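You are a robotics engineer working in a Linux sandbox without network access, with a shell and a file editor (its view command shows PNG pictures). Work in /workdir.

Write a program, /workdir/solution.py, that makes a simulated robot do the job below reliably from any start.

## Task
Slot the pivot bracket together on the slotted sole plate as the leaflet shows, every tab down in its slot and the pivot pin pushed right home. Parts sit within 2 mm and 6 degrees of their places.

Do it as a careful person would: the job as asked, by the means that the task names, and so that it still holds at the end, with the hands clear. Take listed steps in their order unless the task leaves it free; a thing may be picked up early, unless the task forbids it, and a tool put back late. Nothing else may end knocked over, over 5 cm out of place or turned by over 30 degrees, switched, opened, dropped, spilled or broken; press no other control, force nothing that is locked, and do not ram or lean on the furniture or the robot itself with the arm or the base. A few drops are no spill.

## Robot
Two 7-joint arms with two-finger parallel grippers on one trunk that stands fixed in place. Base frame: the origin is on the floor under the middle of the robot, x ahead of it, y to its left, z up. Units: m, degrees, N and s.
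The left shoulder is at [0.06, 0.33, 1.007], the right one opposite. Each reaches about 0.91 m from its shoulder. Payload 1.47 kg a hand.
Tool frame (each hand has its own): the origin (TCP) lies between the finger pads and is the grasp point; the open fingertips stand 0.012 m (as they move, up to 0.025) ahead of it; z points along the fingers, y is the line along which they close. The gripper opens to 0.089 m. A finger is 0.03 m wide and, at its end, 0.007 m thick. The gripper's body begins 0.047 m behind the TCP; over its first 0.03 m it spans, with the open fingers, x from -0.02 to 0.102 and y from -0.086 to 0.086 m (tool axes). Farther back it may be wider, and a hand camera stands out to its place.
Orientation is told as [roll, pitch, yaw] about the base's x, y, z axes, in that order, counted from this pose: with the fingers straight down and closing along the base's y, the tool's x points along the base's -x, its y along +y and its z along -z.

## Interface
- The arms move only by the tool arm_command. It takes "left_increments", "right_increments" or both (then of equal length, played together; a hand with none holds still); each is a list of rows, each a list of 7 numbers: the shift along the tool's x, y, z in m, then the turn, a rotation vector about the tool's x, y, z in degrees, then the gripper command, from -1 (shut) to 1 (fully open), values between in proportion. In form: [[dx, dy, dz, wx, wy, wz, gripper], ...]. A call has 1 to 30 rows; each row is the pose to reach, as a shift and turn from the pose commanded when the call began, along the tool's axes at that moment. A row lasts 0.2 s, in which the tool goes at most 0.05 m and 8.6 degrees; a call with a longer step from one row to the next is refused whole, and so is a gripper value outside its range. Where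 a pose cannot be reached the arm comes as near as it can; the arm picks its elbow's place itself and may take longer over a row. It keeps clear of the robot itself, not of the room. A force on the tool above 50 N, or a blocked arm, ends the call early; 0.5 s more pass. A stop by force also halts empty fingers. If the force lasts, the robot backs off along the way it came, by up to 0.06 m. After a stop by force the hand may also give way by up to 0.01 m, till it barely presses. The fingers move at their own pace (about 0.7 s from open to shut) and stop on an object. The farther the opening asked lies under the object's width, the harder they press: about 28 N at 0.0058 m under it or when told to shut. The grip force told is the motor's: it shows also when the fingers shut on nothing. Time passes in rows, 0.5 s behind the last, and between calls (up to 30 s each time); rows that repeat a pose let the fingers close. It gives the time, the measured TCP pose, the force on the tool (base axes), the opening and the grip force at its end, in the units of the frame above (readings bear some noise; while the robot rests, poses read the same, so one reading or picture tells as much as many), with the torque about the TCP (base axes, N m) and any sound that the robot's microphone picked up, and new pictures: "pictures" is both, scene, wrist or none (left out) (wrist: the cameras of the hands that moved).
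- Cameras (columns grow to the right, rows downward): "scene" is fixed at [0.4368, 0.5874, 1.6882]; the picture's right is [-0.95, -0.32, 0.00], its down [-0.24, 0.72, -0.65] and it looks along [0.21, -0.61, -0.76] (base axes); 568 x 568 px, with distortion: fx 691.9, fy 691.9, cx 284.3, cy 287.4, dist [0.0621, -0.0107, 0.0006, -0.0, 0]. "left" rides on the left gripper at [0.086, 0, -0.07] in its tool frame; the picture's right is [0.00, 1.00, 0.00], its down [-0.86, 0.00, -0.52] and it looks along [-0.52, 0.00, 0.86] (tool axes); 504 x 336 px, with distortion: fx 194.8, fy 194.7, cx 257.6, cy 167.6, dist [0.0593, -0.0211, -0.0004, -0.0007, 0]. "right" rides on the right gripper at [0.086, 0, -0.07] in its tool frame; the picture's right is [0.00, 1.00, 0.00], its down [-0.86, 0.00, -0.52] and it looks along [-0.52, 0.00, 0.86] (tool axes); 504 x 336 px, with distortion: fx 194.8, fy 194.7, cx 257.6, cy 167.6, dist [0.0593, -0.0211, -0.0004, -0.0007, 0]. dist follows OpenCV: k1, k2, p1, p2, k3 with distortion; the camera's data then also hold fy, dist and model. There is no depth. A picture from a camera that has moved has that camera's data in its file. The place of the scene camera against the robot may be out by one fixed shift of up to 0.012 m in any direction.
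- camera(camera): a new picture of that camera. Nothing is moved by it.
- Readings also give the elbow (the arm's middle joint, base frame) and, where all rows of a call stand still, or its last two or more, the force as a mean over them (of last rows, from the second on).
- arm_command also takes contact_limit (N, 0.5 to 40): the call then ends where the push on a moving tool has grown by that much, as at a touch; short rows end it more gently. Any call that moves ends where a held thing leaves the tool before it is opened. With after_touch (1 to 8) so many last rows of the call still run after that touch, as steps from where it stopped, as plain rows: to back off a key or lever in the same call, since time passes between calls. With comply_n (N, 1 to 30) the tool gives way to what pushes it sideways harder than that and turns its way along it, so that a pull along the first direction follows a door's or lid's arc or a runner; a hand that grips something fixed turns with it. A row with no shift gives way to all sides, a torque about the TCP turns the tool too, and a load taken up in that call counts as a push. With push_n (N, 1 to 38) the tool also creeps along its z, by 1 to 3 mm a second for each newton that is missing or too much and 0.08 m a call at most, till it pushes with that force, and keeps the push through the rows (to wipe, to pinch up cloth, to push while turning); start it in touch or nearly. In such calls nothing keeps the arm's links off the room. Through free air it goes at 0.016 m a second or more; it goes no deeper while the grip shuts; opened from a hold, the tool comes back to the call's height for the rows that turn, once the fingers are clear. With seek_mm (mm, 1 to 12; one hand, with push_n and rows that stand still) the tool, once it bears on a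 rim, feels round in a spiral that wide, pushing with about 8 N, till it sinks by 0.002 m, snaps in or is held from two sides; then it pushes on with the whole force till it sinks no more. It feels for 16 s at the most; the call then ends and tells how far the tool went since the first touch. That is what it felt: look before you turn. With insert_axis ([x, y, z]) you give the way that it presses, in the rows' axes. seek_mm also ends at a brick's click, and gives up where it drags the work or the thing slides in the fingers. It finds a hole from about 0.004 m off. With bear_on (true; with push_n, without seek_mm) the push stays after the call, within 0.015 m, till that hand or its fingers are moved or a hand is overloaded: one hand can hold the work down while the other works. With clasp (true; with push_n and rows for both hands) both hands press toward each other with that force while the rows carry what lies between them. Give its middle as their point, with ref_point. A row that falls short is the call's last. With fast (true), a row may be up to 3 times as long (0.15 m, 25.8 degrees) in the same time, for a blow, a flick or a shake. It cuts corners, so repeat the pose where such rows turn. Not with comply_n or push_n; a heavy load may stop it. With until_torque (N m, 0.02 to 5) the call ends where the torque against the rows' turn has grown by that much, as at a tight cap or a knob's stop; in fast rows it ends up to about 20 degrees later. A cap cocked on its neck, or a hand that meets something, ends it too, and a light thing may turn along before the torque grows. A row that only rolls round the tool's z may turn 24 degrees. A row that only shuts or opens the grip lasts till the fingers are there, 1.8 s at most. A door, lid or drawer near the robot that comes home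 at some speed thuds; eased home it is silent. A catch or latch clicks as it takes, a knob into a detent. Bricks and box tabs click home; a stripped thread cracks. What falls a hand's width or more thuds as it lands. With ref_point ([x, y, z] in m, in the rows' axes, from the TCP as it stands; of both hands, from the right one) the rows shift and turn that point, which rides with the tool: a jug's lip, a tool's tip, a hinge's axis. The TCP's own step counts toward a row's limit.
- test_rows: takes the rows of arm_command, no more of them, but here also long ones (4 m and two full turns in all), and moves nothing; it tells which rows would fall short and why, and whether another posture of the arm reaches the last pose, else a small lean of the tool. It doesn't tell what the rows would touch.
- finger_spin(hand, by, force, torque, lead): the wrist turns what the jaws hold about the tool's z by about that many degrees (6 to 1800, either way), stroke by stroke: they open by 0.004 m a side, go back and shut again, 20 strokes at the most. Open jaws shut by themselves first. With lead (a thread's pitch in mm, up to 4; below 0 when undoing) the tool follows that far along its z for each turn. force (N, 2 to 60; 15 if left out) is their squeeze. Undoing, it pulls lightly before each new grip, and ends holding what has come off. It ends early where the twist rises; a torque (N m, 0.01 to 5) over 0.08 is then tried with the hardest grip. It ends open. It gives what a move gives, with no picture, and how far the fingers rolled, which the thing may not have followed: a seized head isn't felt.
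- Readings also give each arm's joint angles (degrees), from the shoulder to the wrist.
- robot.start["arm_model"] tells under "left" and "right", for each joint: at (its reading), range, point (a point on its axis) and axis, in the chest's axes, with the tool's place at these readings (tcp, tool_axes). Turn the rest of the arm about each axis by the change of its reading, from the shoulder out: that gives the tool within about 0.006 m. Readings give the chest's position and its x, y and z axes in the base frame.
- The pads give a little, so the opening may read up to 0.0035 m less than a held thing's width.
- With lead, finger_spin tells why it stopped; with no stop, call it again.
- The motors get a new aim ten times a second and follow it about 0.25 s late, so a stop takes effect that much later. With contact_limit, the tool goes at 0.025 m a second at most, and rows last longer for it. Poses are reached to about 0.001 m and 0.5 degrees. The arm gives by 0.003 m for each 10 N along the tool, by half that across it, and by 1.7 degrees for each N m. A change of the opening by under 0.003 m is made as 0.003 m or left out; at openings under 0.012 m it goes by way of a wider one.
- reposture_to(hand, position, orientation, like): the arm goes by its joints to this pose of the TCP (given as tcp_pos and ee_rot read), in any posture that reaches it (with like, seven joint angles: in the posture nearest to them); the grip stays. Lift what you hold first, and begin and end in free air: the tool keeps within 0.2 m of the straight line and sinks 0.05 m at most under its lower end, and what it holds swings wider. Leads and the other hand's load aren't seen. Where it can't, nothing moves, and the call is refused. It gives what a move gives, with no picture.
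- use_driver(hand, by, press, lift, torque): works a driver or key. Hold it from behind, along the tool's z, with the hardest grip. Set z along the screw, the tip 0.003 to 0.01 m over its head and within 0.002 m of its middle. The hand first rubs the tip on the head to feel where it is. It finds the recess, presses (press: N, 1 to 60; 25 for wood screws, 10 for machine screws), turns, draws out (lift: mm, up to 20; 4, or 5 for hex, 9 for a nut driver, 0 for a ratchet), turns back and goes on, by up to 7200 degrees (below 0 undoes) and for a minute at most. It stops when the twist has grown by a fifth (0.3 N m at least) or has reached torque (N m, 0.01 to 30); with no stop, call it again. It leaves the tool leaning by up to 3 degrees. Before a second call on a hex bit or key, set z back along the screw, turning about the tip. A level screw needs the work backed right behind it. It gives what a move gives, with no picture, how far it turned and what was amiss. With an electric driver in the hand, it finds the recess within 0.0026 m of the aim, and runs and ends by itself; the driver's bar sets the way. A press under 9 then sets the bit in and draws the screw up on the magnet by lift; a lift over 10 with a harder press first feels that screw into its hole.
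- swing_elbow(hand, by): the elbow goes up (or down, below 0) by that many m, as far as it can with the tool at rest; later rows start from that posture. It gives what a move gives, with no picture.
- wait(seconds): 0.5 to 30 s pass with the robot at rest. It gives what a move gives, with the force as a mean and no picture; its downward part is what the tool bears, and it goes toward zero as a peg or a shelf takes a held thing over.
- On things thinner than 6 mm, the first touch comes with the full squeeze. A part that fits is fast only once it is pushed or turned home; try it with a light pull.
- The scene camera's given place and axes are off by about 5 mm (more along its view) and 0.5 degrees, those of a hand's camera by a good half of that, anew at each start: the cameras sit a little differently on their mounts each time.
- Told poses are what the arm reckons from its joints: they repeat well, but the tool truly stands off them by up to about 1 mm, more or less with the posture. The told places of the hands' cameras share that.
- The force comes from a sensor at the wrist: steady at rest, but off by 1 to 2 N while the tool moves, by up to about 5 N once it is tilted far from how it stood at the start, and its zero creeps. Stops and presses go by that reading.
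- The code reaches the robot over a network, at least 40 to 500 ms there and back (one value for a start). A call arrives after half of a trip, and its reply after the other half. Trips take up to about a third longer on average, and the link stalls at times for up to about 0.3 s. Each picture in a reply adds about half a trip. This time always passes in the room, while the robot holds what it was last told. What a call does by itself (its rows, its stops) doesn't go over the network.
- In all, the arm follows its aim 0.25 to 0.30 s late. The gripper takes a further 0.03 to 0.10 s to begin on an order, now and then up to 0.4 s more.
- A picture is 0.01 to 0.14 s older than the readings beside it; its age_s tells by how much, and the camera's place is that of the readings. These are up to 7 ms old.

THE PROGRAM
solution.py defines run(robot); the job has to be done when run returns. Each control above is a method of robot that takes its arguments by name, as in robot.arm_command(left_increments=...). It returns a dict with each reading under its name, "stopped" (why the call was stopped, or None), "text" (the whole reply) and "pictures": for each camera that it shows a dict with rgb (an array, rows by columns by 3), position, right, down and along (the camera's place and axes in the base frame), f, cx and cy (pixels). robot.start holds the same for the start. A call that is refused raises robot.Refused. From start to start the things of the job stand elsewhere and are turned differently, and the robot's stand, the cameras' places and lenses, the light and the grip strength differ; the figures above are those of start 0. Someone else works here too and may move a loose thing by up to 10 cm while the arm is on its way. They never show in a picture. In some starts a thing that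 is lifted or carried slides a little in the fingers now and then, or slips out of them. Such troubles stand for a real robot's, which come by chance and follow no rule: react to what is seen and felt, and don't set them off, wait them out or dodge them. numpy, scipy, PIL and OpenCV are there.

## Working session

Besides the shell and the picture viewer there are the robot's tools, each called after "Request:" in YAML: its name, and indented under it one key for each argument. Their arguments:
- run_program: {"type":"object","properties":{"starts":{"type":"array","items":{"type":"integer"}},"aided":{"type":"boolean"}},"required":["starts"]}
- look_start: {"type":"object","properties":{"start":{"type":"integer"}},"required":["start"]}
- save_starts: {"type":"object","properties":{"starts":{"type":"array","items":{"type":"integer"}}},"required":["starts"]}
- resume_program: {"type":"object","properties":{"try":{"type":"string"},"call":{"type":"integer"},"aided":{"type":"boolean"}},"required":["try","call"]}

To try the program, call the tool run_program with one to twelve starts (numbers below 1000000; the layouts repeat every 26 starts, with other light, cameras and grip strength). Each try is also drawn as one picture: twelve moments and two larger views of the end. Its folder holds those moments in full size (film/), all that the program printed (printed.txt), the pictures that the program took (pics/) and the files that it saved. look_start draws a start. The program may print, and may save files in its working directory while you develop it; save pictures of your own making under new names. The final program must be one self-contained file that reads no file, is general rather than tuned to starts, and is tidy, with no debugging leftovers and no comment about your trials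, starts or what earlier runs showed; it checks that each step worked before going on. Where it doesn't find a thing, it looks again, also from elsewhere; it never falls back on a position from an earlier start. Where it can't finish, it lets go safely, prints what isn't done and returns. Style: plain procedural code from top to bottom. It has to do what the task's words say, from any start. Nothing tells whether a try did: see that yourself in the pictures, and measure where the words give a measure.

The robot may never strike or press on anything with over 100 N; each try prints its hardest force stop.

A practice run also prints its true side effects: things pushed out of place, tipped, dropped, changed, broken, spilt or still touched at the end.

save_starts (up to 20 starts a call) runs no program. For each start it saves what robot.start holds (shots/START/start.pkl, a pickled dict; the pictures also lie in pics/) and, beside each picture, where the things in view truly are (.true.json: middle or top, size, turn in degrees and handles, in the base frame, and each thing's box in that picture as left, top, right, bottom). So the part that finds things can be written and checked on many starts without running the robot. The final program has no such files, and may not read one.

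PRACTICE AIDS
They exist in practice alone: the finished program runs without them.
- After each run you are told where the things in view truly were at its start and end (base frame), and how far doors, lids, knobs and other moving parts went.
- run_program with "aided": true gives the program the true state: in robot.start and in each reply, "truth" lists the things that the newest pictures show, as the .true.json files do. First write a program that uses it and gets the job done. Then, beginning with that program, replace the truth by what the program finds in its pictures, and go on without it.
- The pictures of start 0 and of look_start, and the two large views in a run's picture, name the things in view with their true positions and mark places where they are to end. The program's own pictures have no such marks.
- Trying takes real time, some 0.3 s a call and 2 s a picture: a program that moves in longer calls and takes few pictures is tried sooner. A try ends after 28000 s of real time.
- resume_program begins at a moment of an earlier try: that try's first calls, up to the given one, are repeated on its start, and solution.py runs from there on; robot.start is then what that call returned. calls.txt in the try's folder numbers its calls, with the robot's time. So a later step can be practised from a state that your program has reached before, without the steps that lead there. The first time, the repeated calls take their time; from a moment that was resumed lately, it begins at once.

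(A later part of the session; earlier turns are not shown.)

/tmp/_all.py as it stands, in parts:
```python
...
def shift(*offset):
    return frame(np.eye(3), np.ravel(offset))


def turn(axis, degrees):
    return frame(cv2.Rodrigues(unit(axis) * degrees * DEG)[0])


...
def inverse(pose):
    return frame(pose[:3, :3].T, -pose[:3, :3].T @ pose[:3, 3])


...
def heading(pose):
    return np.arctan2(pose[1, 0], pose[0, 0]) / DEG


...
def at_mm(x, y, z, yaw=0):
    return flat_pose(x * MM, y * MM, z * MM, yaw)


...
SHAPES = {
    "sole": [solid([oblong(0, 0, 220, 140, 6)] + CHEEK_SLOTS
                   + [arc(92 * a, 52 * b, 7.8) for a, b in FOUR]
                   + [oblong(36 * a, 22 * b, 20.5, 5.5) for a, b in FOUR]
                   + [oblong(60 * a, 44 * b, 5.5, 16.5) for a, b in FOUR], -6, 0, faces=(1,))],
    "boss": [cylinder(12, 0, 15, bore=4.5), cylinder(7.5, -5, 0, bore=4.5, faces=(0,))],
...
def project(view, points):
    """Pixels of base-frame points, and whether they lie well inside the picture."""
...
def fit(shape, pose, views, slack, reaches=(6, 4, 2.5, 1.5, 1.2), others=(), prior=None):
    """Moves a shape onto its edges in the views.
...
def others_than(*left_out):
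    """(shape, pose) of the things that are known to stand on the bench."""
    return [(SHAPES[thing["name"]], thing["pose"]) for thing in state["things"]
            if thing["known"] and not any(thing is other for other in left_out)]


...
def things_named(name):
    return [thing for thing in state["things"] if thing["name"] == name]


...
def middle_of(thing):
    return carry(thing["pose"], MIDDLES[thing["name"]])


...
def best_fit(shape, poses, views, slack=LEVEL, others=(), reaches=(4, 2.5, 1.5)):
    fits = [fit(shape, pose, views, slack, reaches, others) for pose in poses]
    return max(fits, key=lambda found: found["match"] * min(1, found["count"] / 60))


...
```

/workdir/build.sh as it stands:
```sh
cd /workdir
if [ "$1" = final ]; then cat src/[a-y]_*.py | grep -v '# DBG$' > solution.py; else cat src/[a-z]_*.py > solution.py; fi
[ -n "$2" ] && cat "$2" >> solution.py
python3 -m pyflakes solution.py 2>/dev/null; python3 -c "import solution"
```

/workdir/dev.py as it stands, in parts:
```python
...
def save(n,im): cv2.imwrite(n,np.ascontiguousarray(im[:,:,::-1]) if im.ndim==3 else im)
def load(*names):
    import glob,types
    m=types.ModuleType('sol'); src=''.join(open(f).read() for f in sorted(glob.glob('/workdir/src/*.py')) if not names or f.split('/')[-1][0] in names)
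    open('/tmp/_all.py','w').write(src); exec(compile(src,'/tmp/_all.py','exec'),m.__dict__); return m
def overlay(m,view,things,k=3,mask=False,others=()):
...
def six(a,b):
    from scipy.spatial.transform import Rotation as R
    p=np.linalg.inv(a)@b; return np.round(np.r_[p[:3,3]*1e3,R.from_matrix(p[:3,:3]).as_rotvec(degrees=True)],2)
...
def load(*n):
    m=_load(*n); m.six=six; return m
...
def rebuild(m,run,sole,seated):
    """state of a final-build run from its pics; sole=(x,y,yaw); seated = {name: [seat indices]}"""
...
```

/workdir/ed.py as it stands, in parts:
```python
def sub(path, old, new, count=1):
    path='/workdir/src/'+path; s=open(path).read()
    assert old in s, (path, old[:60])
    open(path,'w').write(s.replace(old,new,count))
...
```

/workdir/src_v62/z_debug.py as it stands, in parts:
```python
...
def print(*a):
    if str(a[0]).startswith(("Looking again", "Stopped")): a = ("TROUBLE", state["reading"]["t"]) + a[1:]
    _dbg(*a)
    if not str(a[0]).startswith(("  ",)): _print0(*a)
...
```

```bash
cd /workdir && grep -n "part seen\|TROUBLE\|==" runs/063_start342/log.txt | sed 's/np.float64//g' | cut -c1-190 | head -30; sed -n 1,281p src/g_handle.py | grep -v '# DBG$' | cut -c1-190
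```

```text
17:  part seen cheek [ 0.63 -0.09] 6 4134 [0.77, 0.76, 0.76, 0.76, 0.74, 0.62, 0.6, 0.59] (530, array([ 0.79 , -0.117,  0.742]), 90)
39:  part seen cheek [ 0.79 -0.12] 8 21738 [0.74, 0.74, 0.74, 0.74, 0.74, 0.74, 0.74, 0.74] (1535, array([ 0.791, -0.117,  0.742]), 90)
64:   == cheek right [ 0.796 -0.12   0.742] lean 30 w 0.052000000000000005 cost 4.9 to [ 0.633 -0.092  0.79 ]
76:TROUBLE 1456.9 a part slipped out of the fingers
94:  part seen cheek [ 0.71 -0.09] 6 5234 [0.7, 0.7, 0.7, 0.7, 0.7, 0.7, 0.7, 0.7] (1106, array([ 0.72 , -0.101,  0.747]), 86)
119:   == cheek right [ 0.724 -0.105  0.747] lean 11 w 0.052000000000000005 cost 3.4 to [ 0.633 -0.091  0.79 ]
198:   == pin right [ 0.586 -0.364  0.762] lean 0 w 0.024 cost 1.7 to [ 0.628 -0.134  0.82 ]


# ---------------------------------------------------------------- picking up and putting in

UNITS = np.array([MM, MM, MM, DEG, DEG, DEG])
RELIEF = np.array([2.6, 2.6, 2.6, 0.8, 0.8, 0.8])      # N for which the hand gives way by a mm, N m for a degree
BEARABLE = np.array([3.4, 3.4, 3.4, 0.5, 0.5, 0.5])    # N and N m that do not yet shift the sole plate
YIELDING = np.array([0, 0, 0, 0.3, 0.3, 0])            # the same for a part that lets its slots guide it
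WHOLE_STEPS = np.array(list(itertools.product(range(-4, 5), repeat=3)))
# How far short of its seat each part meets its first slot, in mm.
RIMS = {"boss": 5, "long rib": 5, "cross rib": 40, "deck": 5, "cheek": 50, "pin": 65}
# The quick and the slow sweep that find a part's slots: which of its six freedoms, and by how many mm or degrees.
SWEEPS = {"boss": ((0, 1.3), (1, 1.3)), "long rib": ((1, 1), (5, 0.6)), "cross rib": ((1, 1), (5, 0.7)),
          "deck": ((1, 1), (5, 0.6)), "cheek": ((3, 1.3), (5, 1.2)), "pin": ((0, 1.5), (1, 1.5))}


def grip(hand, part, pose, hold):
    """Brings the fingers round a part that has this pose and shuts them; the pads centre and square it."""
    grasp = pose @ hold["tool"]
    set_fingers({hand: hold["opening"]})
    move(hand, [backed_off(grasp, 0.035)])
    if follow(hand, [grasp], contact_limit=6) and apart(tool_pose(hand), grasp)[0] > 0.002:
        raise RuntimeError("the fingers met something on their way to the " + part["name"])
    set_fingers({hand: 0})
    if not hold["least"] <= finger_gap(hand) <= hold["width"] + 0.002:
        raise RuntimeError("the fingers missed the " + part["name"])
    off = untwist(inverse(tool_pose(hand)) @ grasp) * [1, 0, 1, 0, 1, 0]
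    state["held"][hand], state["grip"][hand] = (part, twist(off) @ inverse(hold["tool"])), finger_gap(hand)


def take(way):
    """Goes over the part, makes sure that it is still there, and grips it."""
    part, hand, hold, pose = way["part"], way["hand"], way["hold"], way["pose"]
    name, things = part["name"], others_than()
    park(*HANDS)
    for height in np.arange(0.05, 0.15, 0.01):
        over = within_reach(hand, backed_off(pose @ hold["tool"], height))
        if clearance(carry(over, hand_points(FULL_OPENING)), things) > 0.008:
            break
    state["opening"][hand] = FULL_OPENING
    travel(hand, over)
    level = flat_pose(*pose[:3, 3], heading(pose))
    starts = [shift(0.003 * aside) @ level for aside in ([0 * X, X, -X, Y, -Y] if name == "boss" else [0 * X])]
    found = best_fit(moved(SHAPES[name], inverse(level) @ pose), starts, [look(hand)], (3, 3, 0.7, 0, 0, 2),
                     others_than(part), (4, 2.5, 1.5, 1.2))
    lose(part)
    if found["match"] < (0.35 if part["astray"] else 0.48):
        raise RuntimeError("the %s is not where it was" % name)
    part["pose"] = levelled(found["pose"], level[2, 3]) @ inverse(level) @ pose
    grip(hand, part, part["pose"], hold)


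def let_go(hand):
    state["held"].pop(hand, None)
    set_fingers({hand: min(finger_gap(hand) + PLAY, FULL_OPENING)})
    move(hand, [within_reach(hand, backed_off(tool_pose(hand), 0.045))], step=0.015)


def wrench_on(hand):
    return np.array([state["reading"][hand + "_force"], state["reading"][hand + "_torque"]])


def nudge(hand, point, axes, change):
    """Shifts and turns a point that rides with the tool by about so many mm and degrees along these axes.

    The arm moves by whole mm and half degrees along the base's axes, so the nearest such step is asked
    for; where staying put sideways is nearly as good, it stays put. Returns why it stopped early, or None.
    """
    tool, halves = tool_pose(hand), 2 * axes @ change[3:]
    spin = np.trunc(halves + 0.4 * np.sign(halves)) / 2 * DEG
    wanted, steps = change[:3] + np.cross(spin, tool[:3, 3] - point) @ axes / MM, WHOLE_STEPS @ axes
    step = WHOLE_STEPS[np.argmin(np.square(steps - wanted) @ [1, 1, 0.4] + 0.2 * np.hypot(*steps.T[:2]))]
    return send({hand: [twist(np.r_[tool[:3, 3] + step * MM, spin]) @ frame(tool[:3, :3])]})


def feel_in(hand, goal, way_out, tare, patience, drops_home=False):
    """Works the held part to its goal in short steps, led by the force; whether it got there.

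    Poses are kept as offsets from the goal, in mm and degrees, with z along the way out. While the
    part sinks it gives way to what touches it; where it bears on a rim it is swept to and fro.
    A part that drops home by itself is there as soon as it has entered.
    """
    part, in_hand = state["held"][hand]
    out, rim = way_out @ goal[:3, :3], RIMS[part["name"]]
    lean = twist(np.r_[0, 0, 0, unit(np.cross(Z, out)) * np.arccos(np.clip(out[2], -1, 1))])
    goal, in_hand = goal @ lean, in_hand @ lean
    quick, slow = np.zeros((2, 6))
    (first, quick[first]), (second, slow[second]) = SWEEPS[part["name"]]
    middle, level, stuck = np.zeros(6), np.inf, 0
    while True:
        pose = tool_pose(hand) @ in_hand
        now = untwist(inverse(goal) @ pose) / UNITS
        force, torque = wrench_on(hand) - tare
        push = np.ravel([force, torque + np.cross((tool_pose(hand) - pose)[:3, 3], force)] @ goal[:3, :3])
        level, stuck = (now[2], 0) if now[2] < level - 0.4 else (level, stuck + 1)
        deep, touched = now[2] < 2.3, np.linalg.norm(force) > 1.3
        if deep and drops_home:
            return True
        home = deep and stuck > 0 and push[2] > 4
        over = home or stuck > patience + 4 * deep or now[2] < -6
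        wanted, limit = middle, BEARABLE
        if over:
            limit = 0
        elif stuck > 2 and not deep:
            size, phase = min(0.7 + stuck / 50, 1.8), 2 * np.pi * (stuck - 2)
            wanted = middle + size * (quick * np.sin(phase / 13) + slow * np.sin(phase / 47))
        elif touched:
            limit = YIELDING
            guided = (YIELDING == 0) & ((quick + slow == 0) | (now[2] < rim - 1))
            middle[guided] = now[guided]
        change = np.clip(wanted - now, (push - limit) / RELIEF, (push + limit) / RELIEF)
        press = 0.5 if over else 5.5 if deep or stuck % 13 == 2 else 3.2
        wary = stuck or over or touched or now[2] < 9 or -3 < now[2] - rim < 4.5
        change[2] = (push[2] - press) / RELIEF[2] if wary else -3
        stopped = nudge(hand, pose[:3, 3], goal[:3, :3], change)
        if stopped:
            raise RuntimeError("the %s could not be put in (%s)" % (part["name"], stopped.split(";")[0]))
        if over:
            return home


def set_down(hand, goal, lift):
    """Carries the held part to a place on the bench or in its rack and leaves it there."""
    part, in_hand = state["held"][hand]
    carry_to(hand, raised(goal, LIFTS[part["name"]]) @ inverse(in_hand), lift)
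    feel_in(hand, goal, Z, wrench_on(hand), 20, part["name"] != "boss")
    part.update(pose=goal, known=part["name"] == "boss" and tilt_of(goal) < 1)
    let_go(hand)


def watch(watcher):
    """A picture by one hand's camera of what the other one holds."""
    view, hand = look(watcher), other_hand(watcher)
    mask_lumps(view, tool_pose(hand), gripper_lumps(finger_gap(hand)))
    return view


def watching_poses(watcher):
    """Poses from which this hand's camera sees the face of the part in the other hand, the best first."""
    hand = other_hand(watcher)
    pose, busy = held_pose(hand), cKDTree(carry(tool_pose(hand), moving_points(hand)))
    things, points, options = others_than(), hand_points(FULL_OPENING)[::3], []
    for distance, spin, out, aside, glance in itertools.product(
            (0.24, 0.3), (0, 50, -50, 100, -100), (10, 30, 50, 70), (0, 25, -25, 50, -50), (0, 28, -28)):
        camera = gaze(watcher, pose[:3, 3], distance, spin, out, aside) @ MOUNT @ turn(Y, glance)
        sight, tool = unit(pose[:3, 3] - camera[:3, 3]) @ pose[:3, :3], camera @ inverse(MOUNT)
        facing = np.hypot(*sight[:2]) if state["held"][hand][0]["name"] == "boss" else abs(sight[1])
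        if facing > 0.35:
            options.append((arm_cost(watcher, [tool]) / 15 + distance + abs(glance) / 400 - min(facing, 0.65), tool))
    for cost, tool in sorted(options, key=lambda option: option[0]):
        placed = carry(tool, points)
        if (cost < np.inf and fence_room(placed) > 0.05 and clearance(placed, things) > 0.02
                and all(busy.query(carry(on_way, points), distance_upper_bound=0.06)[0].min() > 0.06
                        for on_way in swing(watcher, tool, home_pose(watcher), 0)[::2])):
            yield tool


def side_views(hand):
    """A picture of the held part's face by the other hand's camera, if that hand has room."""
    watcher, view = other_hand(hand), None
    state["opening"][watcher] = FULL_OPENING
    for tool in itertools.islice(watching_poses(watcher), 5):
        try:
            travel(watcher, tool)
            view = watch(watcher)
            travel(watcher, home_pose(watcher))
        except (RuntimeError, state["robot"].Refused):
            park(watcher)
        if view:
            view["pose"] = sole_pose() @ inverse(fit_work([view])) @ view["pose"]
            return [view]
    return []


def measure_hold(hand, views):
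    """Finds out from the hand's own picture and these views how the part sits in the fingers; whether it could be seen.

    The part may have slid down in them or pivoted between the pads.
    """
    if not views:
        return False
    part, pads = state["held"][hand][0], tool_pose(hand) @ shift(0, 0, 0.015)
    at_pads, views, fits = inverse(pads) @ held_pose(hand), views + [look(hand)], []
    for tilts in ((0, 6, -6), [tilt for tilt in range(-70, 71, 10) if tilt]):
        starts = [backed_off(pads, -down) @ turn(Y, tilt) for down in (0, 0.005, 0.01) for tilt in tilts]
        fits.append(best_fit(moved(SHAPES[part["name"]], at_pads), starts, views, (6, 0.5, 6, 0.2, 6, 0.3), others_than()))
        if fits[-1]["match"] > 0.5 or part["name"] == "boss":
            break
    found = max(fits, key=lambda found: found["match"] * min(1, found["count"] / 100))
    seen = found["match"] > 0.4 and found["count"] > 30
    if seen:
        state["held"][hand] = (part, inverse(tool_pose(hand)) @ found["pose"] @ at_pads)
    return seen


def hand_over(way):
    """Holds the part up for the other hand, which takes it."""
    giver, taker, part = way["hand"], other_hand(way["hand"]), way["part"]
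    carry_to(giver, way["meeting"] @ inverse(state["held"][giver][1]), LIFTS[part["name"]])
    state["opening"][taker] = FULL_OPENING
    travel(taker, held_pose(giver) @ way["second"]["tool"] @ shift(0, 0, -0.08))
    if not measure_hold(giver, [watch(taker)]) or apart(held_pose(giver), way["meeting"])[1] > 15:
        raise RuntimeError("the %s has turned in the fingers" % part["name"])
    grip(taker, part, held_pose(giver), way["second"])
    let_go(giver)
    park(giver)


def line_up(hand, seat):
    """Looks at the held part and the plate together and sets the part just before its seat; gives the goal."""
    (part, in_hand), view = state["held"][hand], look(hand)
    name = part["name"]
    held = fit(SHAPES[name], held_pose(hand), [view], (3, 1, 3, 0.2, 3, 0.3), (6, 4, 2.5, 1.5, 1.2))
    in_hand = shift(0, (inverse(tool_pose(hand)) @ held["pose"] - in_hand)[1, 3], 0) @ in_hand
    state["held"][hand] = (part, in_hand)
    put_sole(levelled(fit_work([view]), sole_pose()[2, 3]))
    ready = before_seat(name, sole_pose() @ seat, STANDOFFS[name])
    distance, angle = apart(held_pose(hand), ready)
    if distance > 0.0015 or angle > 0.8:
        move(hand, [ready @ inverse(in_hand)], step=0.005)
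    return sole_pose() @ seat


def put_in(hand, goal):
    """Carries the held part to its seat, feels it home, lets go and checks that it sits."""
    part, in_hand = state["held"][hand]
    name, seat = part["name"], inverse(sole_pose()) @ goal
    way_out = (before_seat(name, goal, 1) - goal)[:3, 3]
    carry_to(hand, before_seat(name, goal, STANDOFFS[name]) @ inverse(in_hand), LIFTS[name])
    if state["work_in_doubt"]:
        raise RuntimeError("something was heard to fall")
    for attempt in range(3):
        if attempt or part["astray"] and name != "boss":
            measure_hold(hand, side_views(hand))
        goal = line_up(hand, seat)
        tare = wrench_on(hand)
        if feel_in(hand, goal, way_out, tare, 4, name == "boss"):
            break
        measure_hold(hand, side_views(hand))
        off = (held_pose(hand) - goal)[:3, 3]
        in_line = np.linalg.norm(np.cross(off, way_out)) < 0.0025 and apart(held_pose(hand), goal)[1] < 3
        if (in_line or attempt) and feel_in(hand, goal, way_out, tare, 60, name == "boss"):
            break
        move(hand, [shift(way_out * (STANDOFFS[name] - (held_pose(hand) - goal)[:3, 3] @ way_out)) @ tool_pose(hand)], 0.003)
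    else:
        raise RuntimeError("the %s would not go in" % name)
    part.update(pose=goal, seat=seat, known=True)
    let_go(hand)
    check_seat(part, way_out, look(hand))


def carry_out(way):
    """Takes a part and brings it to its goal, which is its seat or else a spot on the bench."""
    part, hand = way["part"], way["hand"]
    part["tries"].append((hand, way["hold"]["tool"]))
    take(way)
    if "meeting" in way:
        hand_over(way)
        hand = other_hand(hand)
    if is_on_plate(way["goal"][:3, 3]):
        put_in(hand, way["goal"])
    else:
        set_down(hand, way["goal"], LIFTS[part["name"]])
    part["tries"].clear()


def check_seat(part, way_out, view):
    """A glance at the part that was just seated and at the bosses; any doubt calls for a look from all round."""
    slack = (4, 0.5, 0.5, 0.5, 2, 2) if part["name"] == "pin" else (0.5, 0.5, 4, 2, 2, 0.5)
    found = fit(SHAPES[part["name"]], part["pose"], [view], slack, (5, 3, 2, 1.5, 1.2), others_than(part))
    shares = [brass_share(view, boss["pose"], others_than(boss)) for boss in things_named("boss") if boss["seat"] is not None]
    if (found["match"] < 0.45 or (found["pose"] - part["pose"])[:3, 3] @ way_out > 0.002
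            or any(share is not None and share < 0.2 for share in shares)):
        state["work_in_doubt"] = True
```

```bash
cd /workdir && export OMP_NUM_THREADS=1 && cat > q.py <<'E'
from dev import *
import sys
m=load(*'abcdefghy'); m.print=lambda *a,**k:None
ims=[]
for run,sole in (('062_start346',(.689,-.098,158)),('062_start341',(.641,-.022,-91))):
    V=rebuild(m,run,sole,{'boss':[0,1,2,3],'long rib':[0,1],'cross rib':[0,1],'deck':[0],'cheek':[0,1]})
    pin=m.things_named('pin')[0]; print(run,np.round(pin['pose'][:3,3]*1000,1),m.heading(pin['pose']),m.things_named('pin cradle')[0]['pose'][:3,3])
    for v in V[40:]:
        d=np.linalg.norm(v['tool'][:2,3]-pin['pose'][:2,3])
        if d<.04 and v['tool'][2,3]<.87:
            f=m.best_fit(m.SHAPES['pin'],[pin['pose']],[v],(3,3,.7,0,0,2),m.others_than(pin),(4,2.5,1.5,1.2))
            print(' ',v['call'],np.round(v['tool'][:3,3]*1000),round(f['match'],2),f['count'],six(pin['pose'],f['pose']))
            c=m.project(v,m.middle_of(pin))[0].astype(int)*3
            im=overlay(m,v,[(m.SHAPES['pin'],f['pose'])],others=m.others_than(pin)); ims.append(cv2.getRectSubPix(im,(300,400),(float(c[0]),float(c[1]))))
save('v/a.png',np.hstack(ims))
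E
python3 q.py
```

```text
062_start346 [ 584.7 -361.9  764.2] -90.15153673530178 [ 0.58 -0.36  0.76]
  544 [ 585. -379.  823.] 0.68 137 [-1.18 -0.61  0.49  0.   -0.    0.05]
  583 [ 585. -379.  823.] 0.63 138 [-1.06 -0.51  0.3   0.   -0.    0.1 ]
  622 [ 585. -387.  823.] 0.69 129 [-0.6  -0.68  0.52  0.   -0.   -0.04]
062_start341 [ 584.8 -312.4  763.6] -91.20391795785667 [ 0.58 -0.31  0.76]
  625 [ 585. -329.  825.] 0.69 135 [-1.07 -0.62  0.83  0.   -0.    1.26]
  666 [ 585. -330.  825.] 0.69 136 [ 0.12 -0.61  0.8   0.   -0.    1.16]
```

View /workdir/v/a.png

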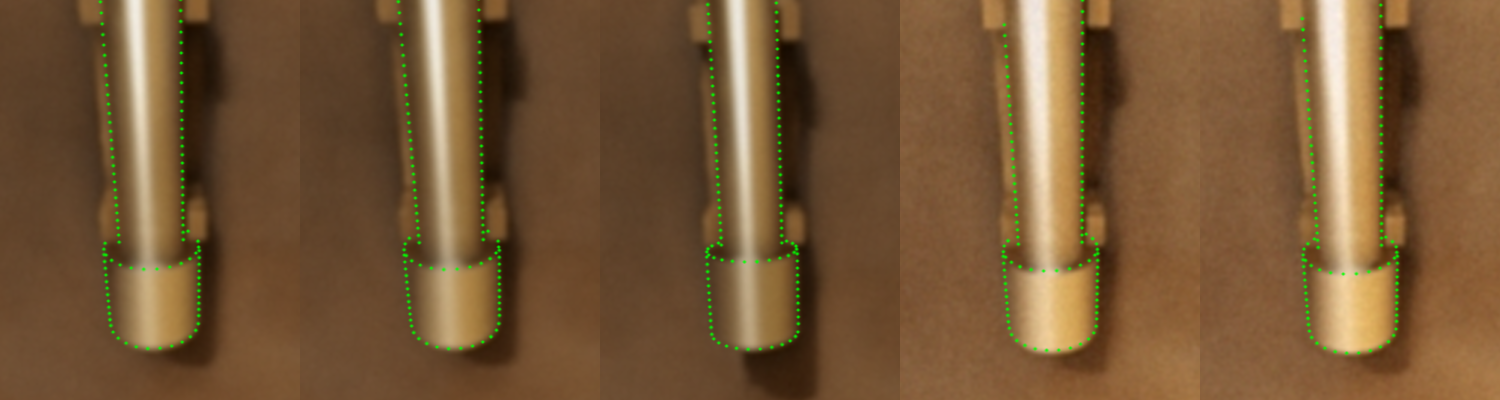

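```bash
cd /workdir && export OMP_NUM_THREADS=1 && sed -n '/^def survey/,$p' src/e_find.py | grep -v '# DBG$' | cut -c1-190; sed -n '/^def look(/,/^$/p' src/e_find.py; cat > q.py <<'E'
from dev import *
import sys
m=load(*'abcdefghy'); m.print=lambda *a,**k:None
for run,sole,calls in (('062_start346',(.689,-.098,158),(544,583)),('062_start341',(.641,-.022,-91),(625,))):
    V=rebuild(m,run,sole,{'boss':[0,1,2,3],'long rib':[0,1],'cross rib':[0,1],'deck':[0],'cheek':[0,1]})
    pin=m.things_named('pin')[0]
    for v in V:
        if v['call'] in calls:
            print(run,v['call'],'tool in pin',six(pin['pose'],v['tool']@m.inverse(m.DOWN)@m.turn(m.Z,180)))
            for dz in (0,-2):
              print(np.array([[m.fit(m.SHAPES['pin'],pin['pose']@m.at_mm(dx,dy,dz),[v],(3,3,.7,0,0,2),(4,2.5,1.5,1.2),m.others_than(pin))['match'] for dy in (-3,-2,-1,0,1,2,3)] for dx in (-2,0,2)]))
E
python3 q.py
```

```text
def survey():
    """Looks the bench over, calibrates the hand cameras on the sole plate and notes where everything is."""
    for hand in HANDS:
        go_by_joints(hand, home_pose(hand))
    views = []
    for spin, distance in ((0, 0.22), (-45, 0.19), (45, 0.25)):
        views += overview(spin)
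        sole = spot_sole(views)
        if sole is None:
            continue
        for hand in HANDS[::-1]:
            park(other_hand(hand))
            views += [look_from(hand, gaze(hand, sole[:3, 3], distance, *way))
                      for way in ((-85, 10, -15), (-30, 35, 15), (30, 0, -20), (85, 10, 15))]
        sole = calibrate(views, sole)
        if sole is not None:
            break
    else:
        raise RuntimeError("the cameras could not be set up on the sole plate")
    state.update(bench=sole[2, 3] - STANDS["sole"], things=[])
    add_thing("sole", sole)
    for name in ("rib rack", "deck", "cheek rack", "pin"):
        pose = levelled(find_or_look_again(name, views), state["bench"] + STANDS[name])
        add_thing(name, pose)
        for other, place in WITH_IT[name]:
            add_thing(other, pose @ place)
    for pose in find_bosses(views, others_than())[:NEEDED["boss"]]:
        add_thing("boss", levelled(pose, state["bench"] + STANDS["boss"]))
    state["side_fence"] = things_named("cheek rack")[0]["pose"][1, 3] - 0.23
    state["far_fence"] = max(state["far_fence"], *(thing["pose"][0, 3] + 0.03 for thing in state["things"]))
    while len(things_named("boss")) < NEEDED["boss"]:
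        add_thing("boss", sole)["known"] = False
062_start346 544 tool in pin [16.77  0.21 58.9  -0.25 -0.15 -1.47]
[[0.36 0.65 0.65 0.65 0.65 0.36 0.57]
 [0.46 0.67 0.67 0.68 0.67 0.32 0.5 ]
 [0.34 0.64 0.63 0.64 0.27 0.31 0.51]]
[[0.34 0.62 0.62 0.62 0.36 0.35 0.57]
 [0.34 0.64 0.64 0.64 0.49 0.32 0.53]
 [0.43 0.63 0.63 0.63 0.38 0.34 0.5 ]]
062_start346 583 tool in pin [17.3   0.66 59.19  0.06 -0.34 -1.68]
[[0.37 0.43 0.64 0.65 0.64 0.34 0.57]
 [0.45 0.45 0.62 0.63 0.63 0.27 0.49]
 [0.32 0.45 0.62 0.62 0.59 0.27 0.48]]
[[0.37 0.57 0.58 0.58 0.57 0.3  0.57]
 [0.33 0.6  0.59 0.59 0.6  0.27 0.53]
 [0.44 0.59 0.59 0.6  0.6  0.28 0.5 ]]
062_start341 625 tool in pin [16.94  0.26 61.44 -0.32  0.08 -0.36]
[[0.45 0.67 0.67 0.67 0.43 0.47 0.45]
 [0.44 0.7  0.7  0.69 0.44 0.51 0.48]
 [0.35 0.68 0.69 0.66 0.42 0.42 0.46]]
[[0.38 0.62 0.6  0.59 0.44 0.45 0.45]
 [0.42 0.69 0.69 0.66 0.4  0.5  0.43]
 [0.64 0.64 0.64 0.64 0.44 0.43 0.39]]
```

```bash
cd /workdir && export OMP_NUM_THREADS=1 && cat > q.py <<'E'
from ed import sub
sub('g_handle.py','''    starts = [shift(0.003 * aside) @ level for aside in ([0 * X, X, -X, Y, -Y] if name == "boss" else [0 * X])]
''','''    asides = {"boss": [X, -X, Y, -Y], "pin": [Y / 2, -Y / 2, Y, -Y]}.get(name, [])    # gleams on round parts look like edges
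    starts = [level] + [level @ shift(0.003 * aside) for aside in asides]
''')
E
python3 q.py; cat > q.py <<'E'
from dev import *
m=load(*'abcdefghy'); m.print=lambda *a,**k:None
Y=m.Y
for run,sole,calls in (('062_start346',(.689,-.098,158),(583,)),('062_start341',(.641,-.022,-91),(625,))):
    V=rebuild(m,run,sole,{'boss':[0,1,2,3],'long rib':[0,1],'cross rib':[0,1],'deck':[0],'cheek':[0,1]})
    pin=m.things_named('pin')[0]
    for v in V:
        if v['call'] in calls:
            F=[[m.best_fit(m.SHAPES['pin'],[pin['pose']@m.at_mm(dx,dy,-1,yaw)@m.shift(.003*a*Y) for a in (0,.5,-.5,1,-1)],[v],(3,3,.7,0,0,2),m.others_than(pin),(4,2.5,1.5,1.2)) for dy in (-3,-2,-1,0,1,2,3)] for dx,yaw in ((-2,-1.5),(2,1.5))]
            print(np.array([[f['match'] for f in r] for r in F]),np.array([[six(pin['pose'],f['pose'])[1] for f in r] for r in F]),sep='\n')
E
python3 q.py; cat src/h_plate.py | grep -v '# DBG$' | cut -c1-190; grep -n "" runs/062_start342/calls.txt | sed -n 50,110p | grep -v camera | cut -d: -f2 | tr '\n' ';' | sed 's/ s arm_command//g'
```

```text
[[0.62 0.62 0.62 0.62 0.62 0.62 0.61]
 [0.6  0.6  0.6  0.6  0.6  0.6  0.6 ]]
[[-0.53 -0.53 -0.53 -0.53 -0.53 -0.53 -0.53]
 [-0.51 -0.52 -0.51 -0.49 -0.52 -0.51 -0.51]]
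[[0.63 0.63 0.63 0.63 0.63 0.47 0.45]
 [0.65 0.65 0.65 0.65 0.66 0.65 0.65]]
[[-0.57 -0.57 -0.57 -0.57 -0.57 -0.95  5.38]
 [-0.51 -0.51 -0.52 -0.51 -0.51 -0.52 -0.51]]


# ---------------------------------------------------------------- drawing the plate within reach

PLATE_RIM = np.array([(x, y, z) for x in range(-110, 111, 10) for y in range(-70, 71, 10) for z in (-3, 14)
                      if abs(x) == 110 or abs(y) == 70]) * MM
FINGER_CORNER = DOWN @ turn(Y, 40) @ shift(0.015, 0, -finger_tip(0))


def pick_options(part):
    """(cost, hand, hold) for each way in which an arm reaches the part, easiest first."""
    name = part["name"]
    options = [(hold["cost"] + min(arm_cost(hand, [pose @ hold["tool"], raised(pose, LIFTS[name]) @ hold["tool"]])
                                   for pose in twins(name, part["pose"])), hand, hold["tool"])
               for hand in HANDS for hold in usual_holds(name)]
    return sorted((option for option in options if option[0] < np.inf), key=lambda option: option[0])


def building_cost(sole, options):
    """How hard the arms would find it to fill the seats of a plate that lies so."""
    total = 0
    for name, parts in options.items():
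        costs = np.full((len(parts), len(SEATS[name])), 50.0)
        for row, col in np.ndindex(costs.shape):
            for cost, hand, hold in parts[row]:
                for pose in twins(name, sole @ SEATS[name][col]) if cost < costs[row, col] else ():
                    tools = [pose @ hold, before_seat(name, pose, STANDOFFS[name]) @ hold]
                    costs[row, col] = min(costs[row, col], cost + 1.5 * arm_cost(hand, tools))
        total += costs[linear_sum_assignment(costs)].sum()
    return total


def in_the_way(route, point):
    """Whether a boss at this point would be touched by the plate."""
    return any(np.linalg.norm(np.maximum(np.abs(carry(inverse(pose), point)[:2]) - (0.11, 0.07), 0)) < 0.019 for pose in route)


def plate_routes():
    """Ways to slide the plate toward the robot, as lists of poses, the best first; staying put is one of them."""
    start, yaw = sole_pose()[:3, 3], heading(sole_pose())
    bosses = things_named("boss")
    fixed = others_than(*bosses, *things_named("sole"))
    options = {name: [pick_options(part) for part in things_named(name)] for name in NEEDED if name != "boss"}
    routes = []
    for dx, dy, swing_by in itertools.product(np.arange(0, 0.6 - start[0], -0.02), np.arange(-0.03, 0.07, 0.03), (0, 20, -20)):
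        route = [flat_pose(start[0] + dx * s, start[1] + dy * s, start[2], yaw + swing_by * s) for s in np.linspace(0, 1, 7)]
        effort = np.hypot(dx, dy) / 0.08 + abs(swing_by) / 40
        if effort > 0.01:
            rooms = [distances(carry(pose, PLATE_RIM), fixed, 0.03).min() for pose in route[::2]]
            if min(rooms) < min(0.012, rooms[0] - 0.001) or rooms[-1] < 0.02 or carry(route[-1], PLATE_RIM)[:, 0].min() < 0.51:
                continue
            effort += 0.5 + 0.7 * sum(in_the_way(route, boss["pose"][:3, 3]) for boss in bosses)
        routes.append((effort + building_cost(route[-1], options), route))
    return [route for _, route in sorted(routes, key=lambda entry: entry[0])]


def finger_paths(route):
    """Poses for both hands that draw the plate along the route by two of its corner holes, or None."""
    things = others_than(*things_named("sole"), *things_named("boss"))
    choices = {hand: [] for hand in HANDS}
    for hand, seat in itertools.product(HANDS, SEATS["boss"]):
        holes = [(pose @ seat)[:3, 3] for pose in route]
        tools = [flat_pose(*hole, bearing(hand, hole)) @ FINGER_CORNER for hole in holes]
        if max(stretch(hand, tool) for tool in tools) < LONGEST_REACH - 0.02:
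            choices[hand].append((3 * holes[0][0] + max(room_cost(raised(tool, 0.002), 0, things) for tool in tools[::3]), tools))
    points = hand_points(0)[::3]
    for left, right in sorted(itertools.product(*choices.values()), key=lambda pair: pair[0][0] + pair[1][0]):
        pairs = list(zip(left[1], right[1]))[::3]
        if left[0] + right[0] < np.inf and all(
                a[1, 3] - b[1, 3] > 0.07 and cKDTree(carry(a, points)).query(carry(b, points))[0].min() > 0.035 for a, b in pairs):
            return {"left": left[1], "right": right[1]}
    return None


def slide_plate(route, paths):
    park(*HANDS)
    for hand in HANDS:
        state["opening"][hand] = 0
        travel(hand, raised(paths[hand][0], 0.015))
        for _ in range(2):
            follow(hand, [raised(paths[hand][0], -0.009)], contact_limit=4)
            if tool_pose(hand)[2, 3] < paths[hand][0][2, 3] - 0.0012:
                break
        else:
            raise RuntimeError("a fingertip did not find its hole in the sole plate")
    offsets = {hand: shift(tool_pose(hand)[:3, 3] - paths[hand][0][:3, 3] - 0.004 * Z) for hand in HANDS}
    stopped = send({hand: [offsets[hand] @ between(a, b, share) for a, b in zip(tools, tools[1:]) for share in (0.25, 0.5, 0.75, 1)]
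                    for hand, tools in paths.items()})
    behind = np.mean([tool_pose(hand)[:2, 3] - (offsets[hand] @ paths[hand][-1])[:2, 3] for hand in HANDS], 0)
    put_sole(shift(*behind, 0) @ route[-1])
    send({hand: [raised(tool_pose(hand), up) for up in (0.01, 0.025, 0.05)] for hand in HANDS})
    if stopped:
        raise RuntimeError("the sole plate stuck")


def clearing_way(boss, route):
    """A way to stand a boss where the plate will not sweep, or None."""
    return fetching_way(boss, lambda spot: not any(in_the_way(route, spot + 0.012 * way) for way in (X, -X, Y, -Y)))


def bring_plate_near():
    """One step toward having the plate where the arms can build on it. It is slid while bare, as it may jolt."""
    for route in plate_routes()[:12]:
        if np.allclose(route[0], route[-1]):
            break
        paths = finger_paths(route)
        ways = [clearing_way(boss, route) for boss in things_named("boss") if paths and in_the_way(route, boss["pose"][:3, 3])]
        if paths and all(ways):
            if ways:
                return carry_out(ways[0])
            slide_plate(route, paths)
            state["work_in_doubt"] = True
            break
    state["plate_near"] = True
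50 108.3;51 109.1;52 110.7;53 111.5;54 112.3;55 113.1;56 114.0;57 114.8;58 115.6;59 116.4;60 117.2;61 118.1;62 118.9;63 119.7;64 120.5;65 122.2;66 123.5;67 125.8;68 128.5 s reposture_to;69 133.7;70 135.6;71 139.9;72 141.5;73 142.6;74 144.0;75 145.4;76 147.0;77 149.1 s reposture_to;78 150.5;79 152.6 s reposture_to;80 160.2;81 161.4;83 166.6;85 168.1;86 170.0 s reposture_to;87 176.1;89 181.3;91 182.9;92 186.0 s reposture_to;93 187.2;95 190.4;97 191.8;98 194.2 s reposture_to;99 196.2;101 198.9;103 201.7;105 204.3;107 205.4;108 206.9 s reposture_to;109 208.9;
```

```bash
cd /workdir && sh build.sh final && cp solution.py v/solution_064.py && rm -rf src_v64 && cp -r src src_v64 && grep -c "" solution.py && grep -n "print(\|DBG\|pickle" solution.py; diff v/solution_062.py solution.py | grep -c '^[<>]'
```

```text
2358
2339:            print("Looking again:", trouble)
2351:            print("Stopped:", trouble)
2357:            print("The %s arm did not get home: %s" % (hand, trouble))
2358:    print("Not seated: " + ", ".join(still_to_do()) if still_to_do() else "The bracket is together.")
27
```

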